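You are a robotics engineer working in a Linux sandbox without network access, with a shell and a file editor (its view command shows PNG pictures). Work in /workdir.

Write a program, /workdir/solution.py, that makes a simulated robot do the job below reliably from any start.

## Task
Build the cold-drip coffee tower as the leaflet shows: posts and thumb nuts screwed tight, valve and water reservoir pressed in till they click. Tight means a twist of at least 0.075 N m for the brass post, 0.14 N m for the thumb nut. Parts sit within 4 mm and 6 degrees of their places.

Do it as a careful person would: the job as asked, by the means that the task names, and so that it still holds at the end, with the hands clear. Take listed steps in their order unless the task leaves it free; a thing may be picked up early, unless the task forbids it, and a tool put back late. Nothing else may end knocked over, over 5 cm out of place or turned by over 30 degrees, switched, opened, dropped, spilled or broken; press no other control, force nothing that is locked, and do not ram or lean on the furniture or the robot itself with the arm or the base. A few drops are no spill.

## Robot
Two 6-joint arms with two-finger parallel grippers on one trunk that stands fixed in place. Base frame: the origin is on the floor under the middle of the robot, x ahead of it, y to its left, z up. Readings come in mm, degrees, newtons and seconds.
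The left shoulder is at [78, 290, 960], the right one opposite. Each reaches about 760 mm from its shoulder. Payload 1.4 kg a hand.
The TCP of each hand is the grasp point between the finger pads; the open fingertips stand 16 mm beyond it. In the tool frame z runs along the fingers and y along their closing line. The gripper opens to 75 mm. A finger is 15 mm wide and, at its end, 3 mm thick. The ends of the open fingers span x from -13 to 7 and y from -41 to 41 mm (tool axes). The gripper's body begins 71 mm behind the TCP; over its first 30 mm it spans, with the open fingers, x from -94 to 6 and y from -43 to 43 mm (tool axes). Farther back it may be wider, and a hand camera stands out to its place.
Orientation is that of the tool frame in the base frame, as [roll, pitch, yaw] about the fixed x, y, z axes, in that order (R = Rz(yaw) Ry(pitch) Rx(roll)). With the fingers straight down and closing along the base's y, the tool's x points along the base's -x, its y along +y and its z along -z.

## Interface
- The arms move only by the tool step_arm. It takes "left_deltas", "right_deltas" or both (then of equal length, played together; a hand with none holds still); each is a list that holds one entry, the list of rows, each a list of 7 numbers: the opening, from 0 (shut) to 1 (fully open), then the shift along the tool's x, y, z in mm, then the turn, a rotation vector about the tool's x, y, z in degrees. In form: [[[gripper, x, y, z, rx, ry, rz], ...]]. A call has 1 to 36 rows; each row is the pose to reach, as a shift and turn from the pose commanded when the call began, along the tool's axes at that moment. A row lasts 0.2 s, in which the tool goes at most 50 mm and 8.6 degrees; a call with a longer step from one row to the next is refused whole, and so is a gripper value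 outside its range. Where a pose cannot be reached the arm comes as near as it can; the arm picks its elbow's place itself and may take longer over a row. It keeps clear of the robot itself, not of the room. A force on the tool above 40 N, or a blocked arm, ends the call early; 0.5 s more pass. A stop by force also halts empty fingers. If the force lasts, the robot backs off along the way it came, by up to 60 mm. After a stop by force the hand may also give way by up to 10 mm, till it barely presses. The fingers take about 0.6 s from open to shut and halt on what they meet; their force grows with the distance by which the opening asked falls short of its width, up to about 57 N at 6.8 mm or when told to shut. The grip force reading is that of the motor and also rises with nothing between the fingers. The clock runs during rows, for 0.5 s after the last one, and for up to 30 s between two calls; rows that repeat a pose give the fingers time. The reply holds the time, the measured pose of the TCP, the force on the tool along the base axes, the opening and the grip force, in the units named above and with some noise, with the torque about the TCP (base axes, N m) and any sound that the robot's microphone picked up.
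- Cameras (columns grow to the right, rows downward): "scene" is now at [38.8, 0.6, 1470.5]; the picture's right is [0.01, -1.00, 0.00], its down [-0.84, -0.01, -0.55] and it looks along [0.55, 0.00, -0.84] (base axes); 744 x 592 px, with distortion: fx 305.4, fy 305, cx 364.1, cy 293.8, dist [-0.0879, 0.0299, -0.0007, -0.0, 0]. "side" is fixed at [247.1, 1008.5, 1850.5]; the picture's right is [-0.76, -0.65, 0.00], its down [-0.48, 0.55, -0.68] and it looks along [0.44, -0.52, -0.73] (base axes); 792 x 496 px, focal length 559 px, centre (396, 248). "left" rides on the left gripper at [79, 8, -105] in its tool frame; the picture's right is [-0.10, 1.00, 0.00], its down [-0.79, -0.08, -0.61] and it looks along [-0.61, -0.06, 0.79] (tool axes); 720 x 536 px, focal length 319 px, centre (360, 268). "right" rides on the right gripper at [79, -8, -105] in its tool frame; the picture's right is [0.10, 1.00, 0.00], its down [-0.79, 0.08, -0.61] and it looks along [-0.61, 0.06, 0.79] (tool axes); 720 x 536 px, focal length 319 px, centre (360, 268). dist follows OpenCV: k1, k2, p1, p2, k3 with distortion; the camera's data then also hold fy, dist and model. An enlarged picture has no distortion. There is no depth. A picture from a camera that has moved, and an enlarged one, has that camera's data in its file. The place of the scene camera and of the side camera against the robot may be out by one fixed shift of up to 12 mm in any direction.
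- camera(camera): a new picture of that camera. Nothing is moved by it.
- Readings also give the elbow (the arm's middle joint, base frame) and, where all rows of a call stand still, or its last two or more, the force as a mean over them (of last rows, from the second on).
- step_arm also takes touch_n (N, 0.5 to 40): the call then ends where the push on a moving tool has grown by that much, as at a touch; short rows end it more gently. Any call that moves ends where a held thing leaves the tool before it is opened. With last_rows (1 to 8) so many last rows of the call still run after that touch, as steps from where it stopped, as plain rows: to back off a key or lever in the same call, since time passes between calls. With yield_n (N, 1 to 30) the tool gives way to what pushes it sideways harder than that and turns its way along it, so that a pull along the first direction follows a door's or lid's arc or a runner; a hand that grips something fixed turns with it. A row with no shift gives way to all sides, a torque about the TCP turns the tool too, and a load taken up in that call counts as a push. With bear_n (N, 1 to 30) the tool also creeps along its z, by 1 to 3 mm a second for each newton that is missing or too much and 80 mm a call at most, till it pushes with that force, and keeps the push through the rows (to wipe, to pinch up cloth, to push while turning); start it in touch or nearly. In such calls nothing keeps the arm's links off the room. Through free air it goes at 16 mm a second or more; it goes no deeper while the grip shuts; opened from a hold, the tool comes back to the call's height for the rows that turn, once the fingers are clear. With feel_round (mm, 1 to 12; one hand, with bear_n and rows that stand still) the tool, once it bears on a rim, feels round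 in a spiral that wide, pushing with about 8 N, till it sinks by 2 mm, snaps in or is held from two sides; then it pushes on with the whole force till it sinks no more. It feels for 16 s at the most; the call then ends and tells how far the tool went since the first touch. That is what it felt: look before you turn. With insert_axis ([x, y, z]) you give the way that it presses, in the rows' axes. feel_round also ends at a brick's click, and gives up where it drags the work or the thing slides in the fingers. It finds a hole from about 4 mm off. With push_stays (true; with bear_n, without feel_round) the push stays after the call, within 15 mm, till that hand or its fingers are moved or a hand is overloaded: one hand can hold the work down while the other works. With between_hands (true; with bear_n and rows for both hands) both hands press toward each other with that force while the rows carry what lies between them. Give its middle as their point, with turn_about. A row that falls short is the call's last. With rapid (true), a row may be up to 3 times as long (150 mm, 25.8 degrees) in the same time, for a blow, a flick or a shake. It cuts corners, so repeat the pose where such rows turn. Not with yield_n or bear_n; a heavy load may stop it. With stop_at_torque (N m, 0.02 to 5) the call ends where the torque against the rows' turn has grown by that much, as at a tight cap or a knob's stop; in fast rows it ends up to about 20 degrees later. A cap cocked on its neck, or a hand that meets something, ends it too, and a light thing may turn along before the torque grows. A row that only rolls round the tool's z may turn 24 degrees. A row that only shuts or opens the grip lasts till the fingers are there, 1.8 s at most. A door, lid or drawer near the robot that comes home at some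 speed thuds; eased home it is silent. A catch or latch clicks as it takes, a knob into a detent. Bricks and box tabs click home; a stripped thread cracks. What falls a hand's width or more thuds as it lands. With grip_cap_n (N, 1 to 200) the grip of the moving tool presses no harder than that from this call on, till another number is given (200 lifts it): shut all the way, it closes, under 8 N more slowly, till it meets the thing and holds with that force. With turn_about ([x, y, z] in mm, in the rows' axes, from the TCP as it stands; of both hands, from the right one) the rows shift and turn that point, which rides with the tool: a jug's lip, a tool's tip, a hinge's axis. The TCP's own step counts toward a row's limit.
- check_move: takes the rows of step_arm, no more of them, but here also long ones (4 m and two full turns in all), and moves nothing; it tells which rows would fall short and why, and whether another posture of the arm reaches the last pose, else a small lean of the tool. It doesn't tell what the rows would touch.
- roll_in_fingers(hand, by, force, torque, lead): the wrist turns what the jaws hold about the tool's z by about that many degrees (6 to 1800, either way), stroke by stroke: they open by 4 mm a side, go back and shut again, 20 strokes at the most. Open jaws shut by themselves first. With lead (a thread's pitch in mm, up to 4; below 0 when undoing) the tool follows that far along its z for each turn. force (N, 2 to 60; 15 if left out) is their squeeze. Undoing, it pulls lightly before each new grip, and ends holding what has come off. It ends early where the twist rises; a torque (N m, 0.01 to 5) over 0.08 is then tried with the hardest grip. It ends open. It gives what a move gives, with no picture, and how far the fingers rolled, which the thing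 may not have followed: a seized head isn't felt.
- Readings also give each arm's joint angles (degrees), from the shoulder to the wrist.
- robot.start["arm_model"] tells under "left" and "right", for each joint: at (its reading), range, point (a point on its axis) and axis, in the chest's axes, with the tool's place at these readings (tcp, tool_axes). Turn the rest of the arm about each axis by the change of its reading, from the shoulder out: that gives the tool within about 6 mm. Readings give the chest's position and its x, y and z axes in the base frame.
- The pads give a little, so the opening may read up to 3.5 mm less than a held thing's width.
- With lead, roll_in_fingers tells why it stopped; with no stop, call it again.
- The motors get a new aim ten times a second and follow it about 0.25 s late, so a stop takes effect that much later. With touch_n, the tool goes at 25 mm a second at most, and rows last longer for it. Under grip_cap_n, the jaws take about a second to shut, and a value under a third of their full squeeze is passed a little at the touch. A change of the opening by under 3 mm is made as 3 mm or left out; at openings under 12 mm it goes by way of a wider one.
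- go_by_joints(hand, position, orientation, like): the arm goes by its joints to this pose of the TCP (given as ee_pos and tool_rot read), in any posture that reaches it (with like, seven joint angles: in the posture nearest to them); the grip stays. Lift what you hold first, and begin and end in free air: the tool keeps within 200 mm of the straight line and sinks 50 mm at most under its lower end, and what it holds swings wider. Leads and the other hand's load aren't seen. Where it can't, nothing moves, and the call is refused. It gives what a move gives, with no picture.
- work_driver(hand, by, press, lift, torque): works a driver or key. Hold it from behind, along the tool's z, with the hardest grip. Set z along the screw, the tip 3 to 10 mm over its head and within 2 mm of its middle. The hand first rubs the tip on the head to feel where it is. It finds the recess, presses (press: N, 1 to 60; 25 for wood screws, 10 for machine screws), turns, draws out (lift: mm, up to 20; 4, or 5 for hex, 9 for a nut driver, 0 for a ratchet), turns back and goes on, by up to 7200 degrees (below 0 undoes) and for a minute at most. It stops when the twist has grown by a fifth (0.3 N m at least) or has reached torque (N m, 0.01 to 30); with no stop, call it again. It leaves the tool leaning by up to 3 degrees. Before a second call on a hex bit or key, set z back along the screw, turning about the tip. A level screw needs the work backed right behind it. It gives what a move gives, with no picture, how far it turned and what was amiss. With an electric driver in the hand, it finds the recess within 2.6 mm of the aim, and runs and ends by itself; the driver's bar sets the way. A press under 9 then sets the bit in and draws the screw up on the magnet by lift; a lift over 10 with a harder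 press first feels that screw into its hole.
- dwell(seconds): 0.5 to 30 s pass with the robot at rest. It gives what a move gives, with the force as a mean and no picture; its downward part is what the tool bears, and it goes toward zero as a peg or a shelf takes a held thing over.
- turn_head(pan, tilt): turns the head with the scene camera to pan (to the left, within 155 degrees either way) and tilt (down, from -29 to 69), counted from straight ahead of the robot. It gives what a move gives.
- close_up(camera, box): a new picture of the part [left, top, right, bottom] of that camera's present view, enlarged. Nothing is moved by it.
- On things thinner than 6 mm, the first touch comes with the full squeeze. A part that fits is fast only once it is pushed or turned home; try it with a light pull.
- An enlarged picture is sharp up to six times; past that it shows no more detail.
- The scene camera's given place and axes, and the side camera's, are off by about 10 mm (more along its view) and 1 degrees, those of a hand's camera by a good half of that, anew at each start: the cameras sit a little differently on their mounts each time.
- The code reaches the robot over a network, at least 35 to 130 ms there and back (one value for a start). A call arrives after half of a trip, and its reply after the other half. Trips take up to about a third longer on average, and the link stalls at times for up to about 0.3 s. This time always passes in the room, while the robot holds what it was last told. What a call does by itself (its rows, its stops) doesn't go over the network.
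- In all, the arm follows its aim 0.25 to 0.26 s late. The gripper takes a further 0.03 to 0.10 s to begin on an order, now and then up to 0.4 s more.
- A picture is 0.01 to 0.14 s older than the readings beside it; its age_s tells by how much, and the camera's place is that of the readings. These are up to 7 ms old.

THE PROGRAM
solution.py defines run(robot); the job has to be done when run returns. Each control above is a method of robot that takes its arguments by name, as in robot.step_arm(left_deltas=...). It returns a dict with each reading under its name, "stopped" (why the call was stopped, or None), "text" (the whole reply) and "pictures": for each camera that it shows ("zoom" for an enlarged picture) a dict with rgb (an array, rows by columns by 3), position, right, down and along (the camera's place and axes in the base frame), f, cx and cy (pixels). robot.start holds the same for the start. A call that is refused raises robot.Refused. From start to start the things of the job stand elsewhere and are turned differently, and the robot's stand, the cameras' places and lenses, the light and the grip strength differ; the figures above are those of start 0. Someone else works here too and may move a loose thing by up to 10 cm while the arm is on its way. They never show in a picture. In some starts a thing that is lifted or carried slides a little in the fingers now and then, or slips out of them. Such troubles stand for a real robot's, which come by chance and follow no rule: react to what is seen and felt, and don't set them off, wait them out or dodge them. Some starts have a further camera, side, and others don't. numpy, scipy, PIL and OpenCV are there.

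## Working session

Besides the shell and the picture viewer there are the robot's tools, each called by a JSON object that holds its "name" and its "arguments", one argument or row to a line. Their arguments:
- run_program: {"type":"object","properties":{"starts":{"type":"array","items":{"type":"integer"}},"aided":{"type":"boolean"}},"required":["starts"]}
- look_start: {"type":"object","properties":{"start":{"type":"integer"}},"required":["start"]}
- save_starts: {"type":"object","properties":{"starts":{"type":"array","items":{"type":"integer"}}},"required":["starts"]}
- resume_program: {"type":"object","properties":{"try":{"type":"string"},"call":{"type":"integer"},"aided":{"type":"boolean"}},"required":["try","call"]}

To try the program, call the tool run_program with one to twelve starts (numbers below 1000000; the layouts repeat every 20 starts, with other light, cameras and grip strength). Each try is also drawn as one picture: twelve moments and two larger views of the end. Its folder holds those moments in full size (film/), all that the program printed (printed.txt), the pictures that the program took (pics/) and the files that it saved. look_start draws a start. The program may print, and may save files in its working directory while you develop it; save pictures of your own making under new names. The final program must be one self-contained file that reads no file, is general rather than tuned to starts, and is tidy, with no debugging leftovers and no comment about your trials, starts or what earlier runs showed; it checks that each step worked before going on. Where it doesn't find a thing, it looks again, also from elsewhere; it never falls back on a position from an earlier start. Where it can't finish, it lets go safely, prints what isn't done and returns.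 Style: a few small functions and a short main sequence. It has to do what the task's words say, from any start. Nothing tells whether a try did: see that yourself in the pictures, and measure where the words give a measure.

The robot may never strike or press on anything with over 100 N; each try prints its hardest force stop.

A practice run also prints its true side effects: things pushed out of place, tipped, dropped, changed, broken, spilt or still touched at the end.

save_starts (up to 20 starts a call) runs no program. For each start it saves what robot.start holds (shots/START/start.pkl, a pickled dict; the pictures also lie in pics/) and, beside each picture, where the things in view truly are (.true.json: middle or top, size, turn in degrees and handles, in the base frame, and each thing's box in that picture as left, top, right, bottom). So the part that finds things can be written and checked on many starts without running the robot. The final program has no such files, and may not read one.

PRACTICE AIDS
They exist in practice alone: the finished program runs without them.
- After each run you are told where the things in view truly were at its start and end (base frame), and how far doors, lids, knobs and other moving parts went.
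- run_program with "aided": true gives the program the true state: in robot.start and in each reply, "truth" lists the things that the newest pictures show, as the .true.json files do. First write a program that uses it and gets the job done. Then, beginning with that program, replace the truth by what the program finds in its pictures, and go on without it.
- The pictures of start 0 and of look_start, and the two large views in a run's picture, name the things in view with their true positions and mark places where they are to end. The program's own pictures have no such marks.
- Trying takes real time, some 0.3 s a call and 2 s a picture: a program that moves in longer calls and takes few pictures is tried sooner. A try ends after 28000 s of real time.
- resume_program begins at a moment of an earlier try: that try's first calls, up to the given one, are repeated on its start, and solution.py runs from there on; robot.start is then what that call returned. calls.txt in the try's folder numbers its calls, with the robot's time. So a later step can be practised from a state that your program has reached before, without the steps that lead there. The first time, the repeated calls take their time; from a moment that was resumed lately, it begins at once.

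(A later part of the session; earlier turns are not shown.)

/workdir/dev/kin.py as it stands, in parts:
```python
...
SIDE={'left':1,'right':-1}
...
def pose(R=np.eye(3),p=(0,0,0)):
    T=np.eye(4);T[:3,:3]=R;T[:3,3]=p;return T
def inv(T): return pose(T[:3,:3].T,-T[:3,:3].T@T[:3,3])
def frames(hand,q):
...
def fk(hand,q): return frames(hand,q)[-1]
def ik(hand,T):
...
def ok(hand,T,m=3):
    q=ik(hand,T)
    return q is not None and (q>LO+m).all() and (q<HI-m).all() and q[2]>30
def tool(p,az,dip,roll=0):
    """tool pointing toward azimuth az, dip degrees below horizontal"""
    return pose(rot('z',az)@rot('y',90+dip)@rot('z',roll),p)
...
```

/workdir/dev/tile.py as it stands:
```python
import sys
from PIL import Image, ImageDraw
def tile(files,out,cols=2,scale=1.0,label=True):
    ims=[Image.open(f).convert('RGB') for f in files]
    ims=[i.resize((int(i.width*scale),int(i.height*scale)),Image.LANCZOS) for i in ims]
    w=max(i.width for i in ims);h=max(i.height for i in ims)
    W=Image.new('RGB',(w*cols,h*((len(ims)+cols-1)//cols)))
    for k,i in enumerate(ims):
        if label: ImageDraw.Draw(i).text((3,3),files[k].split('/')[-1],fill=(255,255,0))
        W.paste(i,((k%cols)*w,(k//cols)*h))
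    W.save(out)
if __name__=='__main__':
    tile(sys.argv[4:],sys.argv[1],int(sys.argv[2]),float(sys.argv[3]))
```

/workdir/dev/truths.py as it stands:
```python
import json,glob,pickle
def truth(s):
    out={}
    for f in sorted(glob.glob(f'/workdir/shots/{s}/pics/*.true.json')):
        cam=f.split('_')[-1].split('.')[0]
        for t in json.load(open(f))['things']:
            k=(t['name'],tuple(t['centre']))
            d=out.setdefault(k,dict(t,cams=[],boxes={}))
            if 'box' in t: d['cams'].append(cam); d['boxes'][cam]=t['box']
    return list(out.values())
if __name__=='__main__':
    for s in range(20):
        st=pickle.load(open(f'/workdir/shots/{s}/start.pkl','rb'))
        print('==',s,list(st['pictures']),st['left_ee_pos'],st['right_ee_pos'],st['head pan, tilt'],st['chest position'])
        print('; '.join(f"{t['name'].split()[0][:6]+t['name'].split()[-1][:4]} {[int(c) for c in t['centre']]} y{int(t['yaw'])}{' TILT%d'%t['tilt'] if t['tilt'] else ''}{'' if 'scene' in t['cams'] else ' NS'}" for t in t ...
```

View /workdir/pics/a.png

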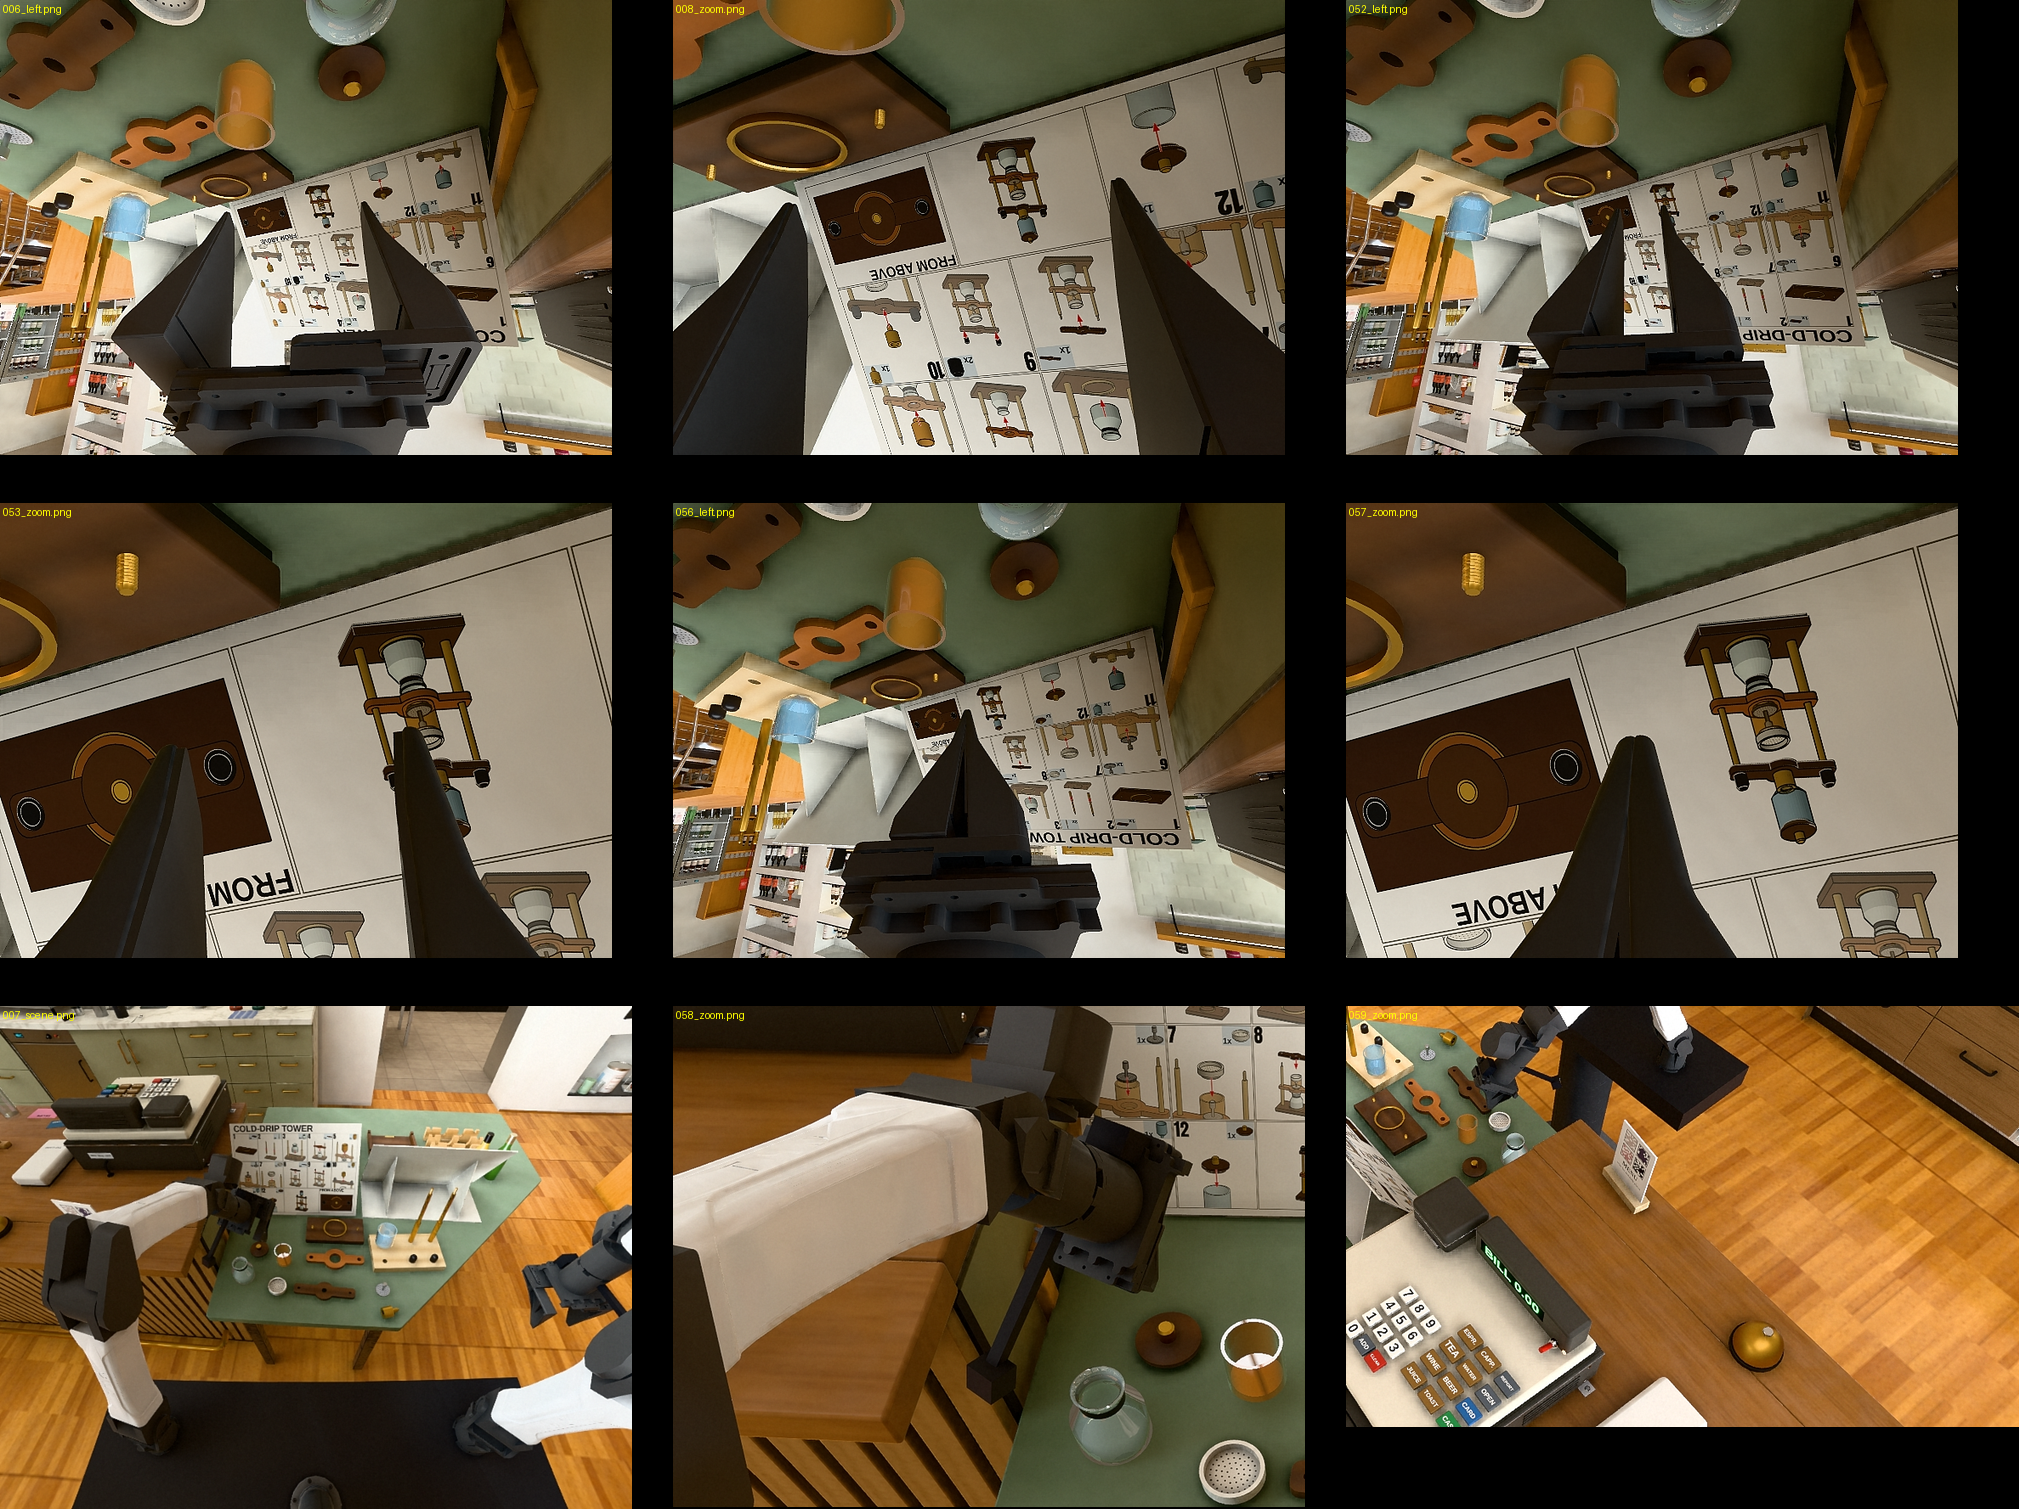

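```bash
cd /workdir
cat > dev/collect.py <<'EOF'
import pickle,time
from kin import *
def T(r,h): return pose(Rot.from_euler('xyz',r[h+'_tool_rot'],degrees=True).as_matrix(),r[h+'_ee_pos'])
class R:
    def __init__(s,robot):
        s.robot=robot;s.cmd={h:T(robot.start,h) for h in SIDE};s.g={h:1 for h in SIDE};s.last=robot.start;s.data=[];s.full={}
    def go(s,h,G,g=None):
        if g is not None: s.g[h]=g
        q0=ik(h,s.cmd[h]);q1=ik(h,G) if np.ndim(G)==2 else np.array(G,float)
        n=2
        while 1:
            P=[fk(h,q0+(q1-q0)*i/n) for i in range(n+1)]
            D=[inv(a)@b for a,b in zip(P,P[1:])]
            if max(np.linalg.norm(d[:3,3]) for d in D)<45 and max(Rot.from_matrix(d[:3,:3]).magnitude() for d in D)<np.radians(7.5): break
            n+=1
        P=P[1:]+[P[-1]]*2
        for k in range(0,len(P),14):
            rows=[]
            for p in P[k:k+14]:
                d=inv(s.cmd[h])@p;rows.append([s.g[h],*d[:3,3],*Rot.from_matrix(d[:3,:3]).as_rotvec(degrees=True)])
            s.last=s.robot.step_arm(**{h+'_deltas':[rows]});s.cmd[h]=p
            if s.last['stopped']: print('STOP',s.last['stopped'])
    def pic(s,cam,box=None,tag=''):
        r=s.robot.camera(camera=cam) if box is None else s.robot.close_up(camera=cam,box=[int(b) for b in box])
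        p=list(r['pictures'].values())[0]
        if box is None: s.full[cam]=p
        import cv2
        n=len(s.data);cv2.imwrite(f'd{n:03d}.jpg',p['rgb'][...,::-1],[1,97])
        s.data.append(dict(cam=cam,tag=tag,box=box,file=f'd{n:03d}.jpg',pic={k:v for k,v in p.items() if k!='rgb'},read={k:v for k,v in s.last.items() if k not in('pictures','text')},cmd=dict(s.cmd)))
        pickle.dump(s.data,open('data.pkl','wb'))
        return r
    def zoom(s,cam,X,z=6,tag=''):
        p=s.full[cam];d=np.array(X)-p['position'];x,y=d@p['right']/(d@p['along']),d@p['down']/(d@p['along'])
        k=1-.0879*(x*x+y*y)+.03*(x*x+y*y)**2 if cam=='scene' else 1
        H,W=p['rgb'].shape[:2];u=np.clip(p['cx']+p['f']*x*k,W/2/z,W-W/2/z);v=np.clip(p['cy']+p['f']*y*k,H/2/z,H-H/2/z)
        s.pic(cam,[u-W/2/z,v-H/2/z,u+W/2/z,v+H/2/z],tag)
PARK=[-60,-20,70,60,90,0]
def run(robot):
    r=R(robot);rng=np.random.default_rng(0)
    for h in SIDE: r.go(h,PARK)
    tr=r.pic('scene')['truth'];pickle.dump(tr,open('truth.pkl','wb'))
    B=np.array([t['centre'] for t in tr if t['name']=='drip tower base'][0])
    for t in tr:
        if 'menu' not in t['name']: r.zoom('scene',t['centre'],5.5,t['name'])
    for d in ((-120,200,0),(-120,-200,0),(150,200,100),(150,-250,100)): r.zoom('scene',B+d,2.6,'wide')
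    posts=[np.array(t['centre']) for t in tr if t['name']=='brass post']
    for h in SIDE:
        s=SIDE[h]
        r.go(h,tool(B+(-250,60*s,330),-25*s,45))
        for g in (0,.33,.66,1):
            r.go(h,r.cmd[h],g);r.pic(h,None,'open');r.pic(h,[210,170,510,393],'open')
        n=0
        while n<26:
            G=tool(B+(rng.uniform(-330,-30),rng.uniform(-90,130),rng.uniform(150,330)),-25*s+rng.uniform(-55,55),rng.uniform(25,95),rng.uniform(-60,60)*(n%2))
            if not ok(h,G,8): continue
            C=G@[79,0,-105,1];a=G[:3,:3]@[-.61,0,.79];v=B+(-80,0,0)-C[:3]
            if v@a/np.linalg.norm(v)<.85 or v@G[:3,0]/np.linalg.norm(v)<-.55: continue
            F=frames(h,ik(h,G))
            if min(np.linalg.norm((f[:3,3]-p)[:2])+max(0,f[2,3]-1000)*1.5 for f in F[3:]+[pose(p=C[:3])] for p in posts)<140: continue
            r.go(h,G);r.pic(h,None,'cal');n+=1
            if n%5==0: r.pic('scene',None,'arm')
        r.go(h,tool(B+(-250,60*s,330),-25*s,45))
        r.go(h,PARK)
    # one hand looks at the other
    r.go('left',tool((360,60,1100),-70,35));
    for G in (tool((400,-110,1080),20,0),tool((400,-110,1080),20,0,-90),tool((400,-110,1080),20,0,90)):
        r.go('right',G);r.pic('left',None,'other');r.pic('left',[200,100,520,338],'other');r.pic('scene',None,'other');r.zoom('scene',G[:3,3]-G[:3,2]*70,2,'other')
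    print('\n'*3)
EOF
cat > solution.py <<'EOF'
import sys
sys.path.insert(0,'/workdir/dev')
from collect import run
EOF
```

```text
(no output)
```

{"name": "run_program", "arguments": {
  "starts": [13,1,10],
  "aided": true
}}

```text
start 13: the program ran to its end; ended at 211 s after 194 calls; force stops 0; side effects: none; picture: runs/006_start13/film.png
truly, at the start (base frame, mm): drip tower base middle [662.0, -70.0, 755.0], turned -94.0 degrees; wide-holed shelf middle [549.0, -66.0, 746.0], turned -94.0 degrees; narrow-holed shelf middle [436.0, -28.0, 746.0], turned 83.0 degrees; coffee flask middle [494.0, 214.0, 777.0], turned 16.0 degrees; amber brewing chamber middle [542.0, 93.0, 773.0], turned -98.0 degrees; steel filter middle [441.0, -201.0, 759.0], turned 112.0 degrees; drip spreader middle [450.0, 109.0, 749.0], turned 80.0 degrees; reservoir cover middle [589.0, 177.0, 754.0], turned -71.0 degrees; brass post middle [604.0, -310.0, 876.0], turned -89.0 degrees; thumb nut middle [529.0, -301.0, 776.0], turned -89.0 degrees; brass post middle [605.0, -375.0, 876.0], turned -89.0 degrees; thumb nut middle [530.0, -366.0, 776.0], turned -89.0 degrees; drip valve middle [366.0, -211.0, 756.0], turned -77.0 degrees; water reservoir middle [593.0, -220.0, 792.0], turned -89.0 degrees; menu stand middle [468.0, 520.0, 1006.0], turned -102.0 degrees; parts block middle [569.0, -290.0, 757.0], turned -89.0 degrees
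truly, at the end (base frame, mm): drip tower base middle [662.0, -70.0, 755.0], turned -94.0 degrees; wide-holed shelf middle [549.0, -66.0, 746.0], turned -94.0 degrees; narrow-holed shelf middle [436.0, -28.0, 746.0], turned 83.0 degrees; coffee flask middle [494.0, 214.0, 777.0], turned 16.0 degrees; amber brewing chamber middle [542.0, 93.0, 773.0], turned -98.0 degrees; steel filter middle [441.0, -201.0, 759.0], turned 112.0 degrees; drip spreader middle [450.0, 109.0, 749.0], turned 80.0 degrees; reservoir cover middle [589.0, 177.0, 754.0], turned -71.0 degrees; brass post middle [604.0, -310.0, 876.0], turned -89.0 degrees; thumb nut middle [529.0, -301.0, 776.0], turned -89.0 degrees; brass post middle [605.0, -375.0, 876.0], turned -89.0 degrees; thumb nut middle [530.0, -366.0, 776.0], turned -89.0 degrees; drip valve middle [366.0, -211.0, 756.0], turned -77.0 degrees; water reservoir middle [593.0, -220.0, 792.0], turned -89.0 degrees; parts block middle [569.0, -290.0, 757.0], turned -89.0 degrees

start 1: the program ran to its end; ended at 210 s after 197 calls; force stops 0; side effects: none; picture: runs/006_start1/film.png
truly, at the start (base frame, mm): drip tower base middle [531.0, 13.0, 755.0], turned -94.0 degrees; wide-holed shelf middle [425.0, 25.0, 746.0], turned -93.0 degrees; narrow-holed shelf middle [312.0, 40.0, 746.0], turned -107.0 degrees; coffee flask middle [484.0, 310.0, 777.0], turned 1.0 degrees; amber brewing chamber middle [358.0, 214.0, 773.0], turned 158.0 degrees; steel filter middle [270.0, -121.0, 759.0], turned 68.0 degrees; drip spreader middle [548.0, 205.0, 749.0], turned 18.0 degrees; reservoir cover middle [345.0, 306.0, 754.0], turned -22.0 degrees; brass post middle [529.0, -246.0, 876.0], turned -96.0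 degrees; thumb nut middle [455.0, -228.0, 776.0], turned -96.0 degrees; brass post middle [522.0, -310.0, 876.0], turned -96.0 degrees; thumb nut middle [448.0, -293.0, 776.0], turned -96.0 degrees; drip valve middle [342.0, -115.0, 756.0], turned -46.0 degrees; water reservoir middle [528.0, -155.0, 792.0], turned -96.0 degrees; parts block middle [496.0, -222.0, 757.0], turned -96.0 degrees
truly, at the end (base frame, mm): drip tower base middle [531.0, 13.0, 755.0], turned -94.0 degrees; wide-holed shelf middle [425.0, 25.0, 746.0], turned -93.0 degrees; narrow-holed shelf middle [312.0, 40.0, 746.0], turned -107.0 degrees; coffee flask middle [484.0, 310.0, 777.0], turned 1.0 degrees; amber brewing chamber middle [358.0, 214.0, 773.0], turned 158.0 degrees; steel filter middle [270.0, -121.0, 759.0], turned 68.0 degrees; drip spreader middle [548.0, 205.0, 749.0], turned 18.0 degrees; reservoir cover middle [345.0, 306.0, 754.0], turned -22.0 degrees; brass post middle [529.0, -246.0, 876.0], turned -96.0 degrees; thumb nut middle [455.0, -228.0, 776.0], turned -96.0 degrees; brass post middle [522.0, -310.0, 876.0], turned -96.0 degrees; thumb nut middle [448.0, -293.0, 776.0], turned -96.0 degrees; drip valve middle [342.0, -115.0, 756.0], turned -46.0 degrees; water reservoir middle [528.0, -155.0, 792.0], turned -96.0 degrees; parts block middle [496.0, -222.0, 757.0], turned -96.0 degrees; leaflet middle [695.0, -306.0, 873.0], turned 84.0 degrees

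start 10: the program ran to its end; ended at 203 s after 193 calls; force stops 0; side effects: none; picture: runs/006_start10/film.png
truly, at the start (base frame, mm): drip tower base middle [640.0, -126.0, 755.0], turned -103.0 degrees; wide-holed shelf middle [502.0, -95.0, 746.0], turned -87.0 degrees; narrow-holed shelf middle [391.0, -98.0, 746.0], turned 80.0 degrees; coffee flask middle [698.0, 104.0, 777.0], turned -93.0 degrees; amber brewing chamber middle [576.0, 163.0, 773.0], turned 67.0 degrees; steel filter middle [431.0, -290.0, 759.0], turned -96.0 degrees; drip spreader middle [485.0, 62.0, 749.0], turned 157.0 degrees; reservoir cover middle [408.0, 124.0, 754.0], turned 0.0 degrees; brass post middle [573.0, -420.0, 876.0], turned -92.0 degrees; thumb nut middle [499.0, -407.0, 776.0], turned -92.0 degrees; brass post middle [571.0, -484.0, 876.0], turned -92.0 degrees; thumb nut middle [496.0, -472.0, 776.0], turned -92.0 degrees; drip valve middle [362.0, -293.0, 756.0], turned 31.0 degrees; water reservoir middle [513.0, -235.0, 769.0], turned -99.0 degrees; menu stand middle [507.0, 449.0, 1006.0], turned -108.0 degrees; parts block middle [539.0, -398.0, 757.0], turned -92.0 degrees
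truly, at the end (base frame, mm): drip tower base middle [640.0, -126.0, 755.0], turned -103.0 degrees; wide-holed shelf middle [502.0, -95.0, 746.0], turned -87.0 degrees; narrow-holed shelf middle [391.0, -98.0, 746.0], turned 80.0 degrees; coffee flask middle [698.0, 104.0, 777.0], turned -93.0 degrees; amber brewing chamber middle [576.0, 163.0, 773.0], turned 67.0 degrees; steel filter middle [431.0, -290.0, 759.0], turned -96.0 degrees; drip spreader middle [485.0, 62.0, 749.0], turned 157.0 degrees; reservoir cover middle [408.0, 124.0, 754.0], turned 0.0 degrees; brass post middle [573.0, -420.0, 876.0], turned -92.0 degrees; thumb nut middle [499.0, -407.0, 776.0], turned -92.0 degrees; brass post middle [571.0, -484.0, 876.0], turned -92.0 degrees; thumb nut middle [496.0, -472.0, 776.0], turned -92.0 degrees; drip valve middle [362.0, -293.0, 756.0], turned 31.0 degrees; water reservoir middle [513.0, -235.0, 769.0], turned -99.0 degrees; menu stand middle [507.0, 449.0, 1006.0], turned -108.0 degrees
```

```bash
cd /workdir; ls runs; for d in runs/00[678]*; do stat -c '%y' $d/solution.py $d/data.pkl; done; du -sh runs; df -h /workdir
```

```text
002_start0
003_start0
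004_start6
005_start13
006_start1
006_start10
006_start13
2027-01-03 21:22:56.522811651 +0000
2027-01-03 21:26:34.651390310 +0000
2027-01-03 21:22:58.253099678 +0000
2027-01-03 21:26:28.772204150 +0000
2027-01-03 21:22:57.335242553 +0000
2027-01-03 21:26:34.428992373 +0000
294M	runs
Filesystem      Size  Used Avail Use% Mounted on
/dev/vda        252G  1.8G   80G   3% /
```

```bash
cd /workdir; python3 -c "
import pickle
D=pickle.load(open('runs/006_start13/data.pkl','rb'))
print([(i,d['cam'][0],d['tag'][:5]) for i,d in enumerate(D) if d['tag']!='cal'])
import sys;sys.path.insert(0,'dev')
from tile import tile
o=['runs/006_start13/'+d['file'] for d in D if d['tag']=='other']
tile([o[i] for i in (0,4,8,3,7,11)],'pics/a.png',3,.85)
"
```

```text
[(0, 's', ''), (1, 's', 'drip '), (2, 's', 'wide-'), (3, 's', 'narro'), (4, 's', 'coffe'), (5, 's', 'amber'), (6, 's', 'steel'), (7, 's', 'drip '), (8, 's', 'reser'), (9, 's', 'brass'), (10, 's', 'thumb'), (11, 's', 'brass'), (12, 's', 'thumb'), (13, 's', 'drip '), (14, 's', 'water'), (15, 's', 'wide'), (16, 's', 'wide'), (17, 's', 'wide'), (18, 's', 'wide'), (19, 'l', 'open'), (20, 'l', 'open'), (21, 'l', 'open'), (22, 'l', 'open'), (23, 'l', 'open'), (24, 'l', 'open'), (25, 'l', 'open'), (26, 'l', 'open'), (32, 's', 'arm'), (38, 's', 'arm'), (44, 's', 'arm'), (50, 's', 'arm'), (56, 's', 'arm'), (58, 'r', 'open'), (59, 'r', 'open'), (60, 'r', 'open'), (61, 'r', 'open'), (62, 'r', 'open'), (63, 'r', 'open'), (64, 'r', 'open'), (65, 'r', 'open'), (71, 's', 'arm'), (77, 's', 'arm'), (83, 's', 'arm'), (89, 's', 'arm'), (95, 's', 'arm'), (97, 'l', 'other'), (98, 'l', 'other'), (99, 's', 'other'), (100, 's', 'other'), (101, 'l', 'other'), (102, 'l', 'other'), (103, 's', 'other'), (104, 's', 'other'), (105, 'l', 'other'), (106, 'l', 'other'),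 (107, 's', 'other'), (108, 's', 'other')]
```

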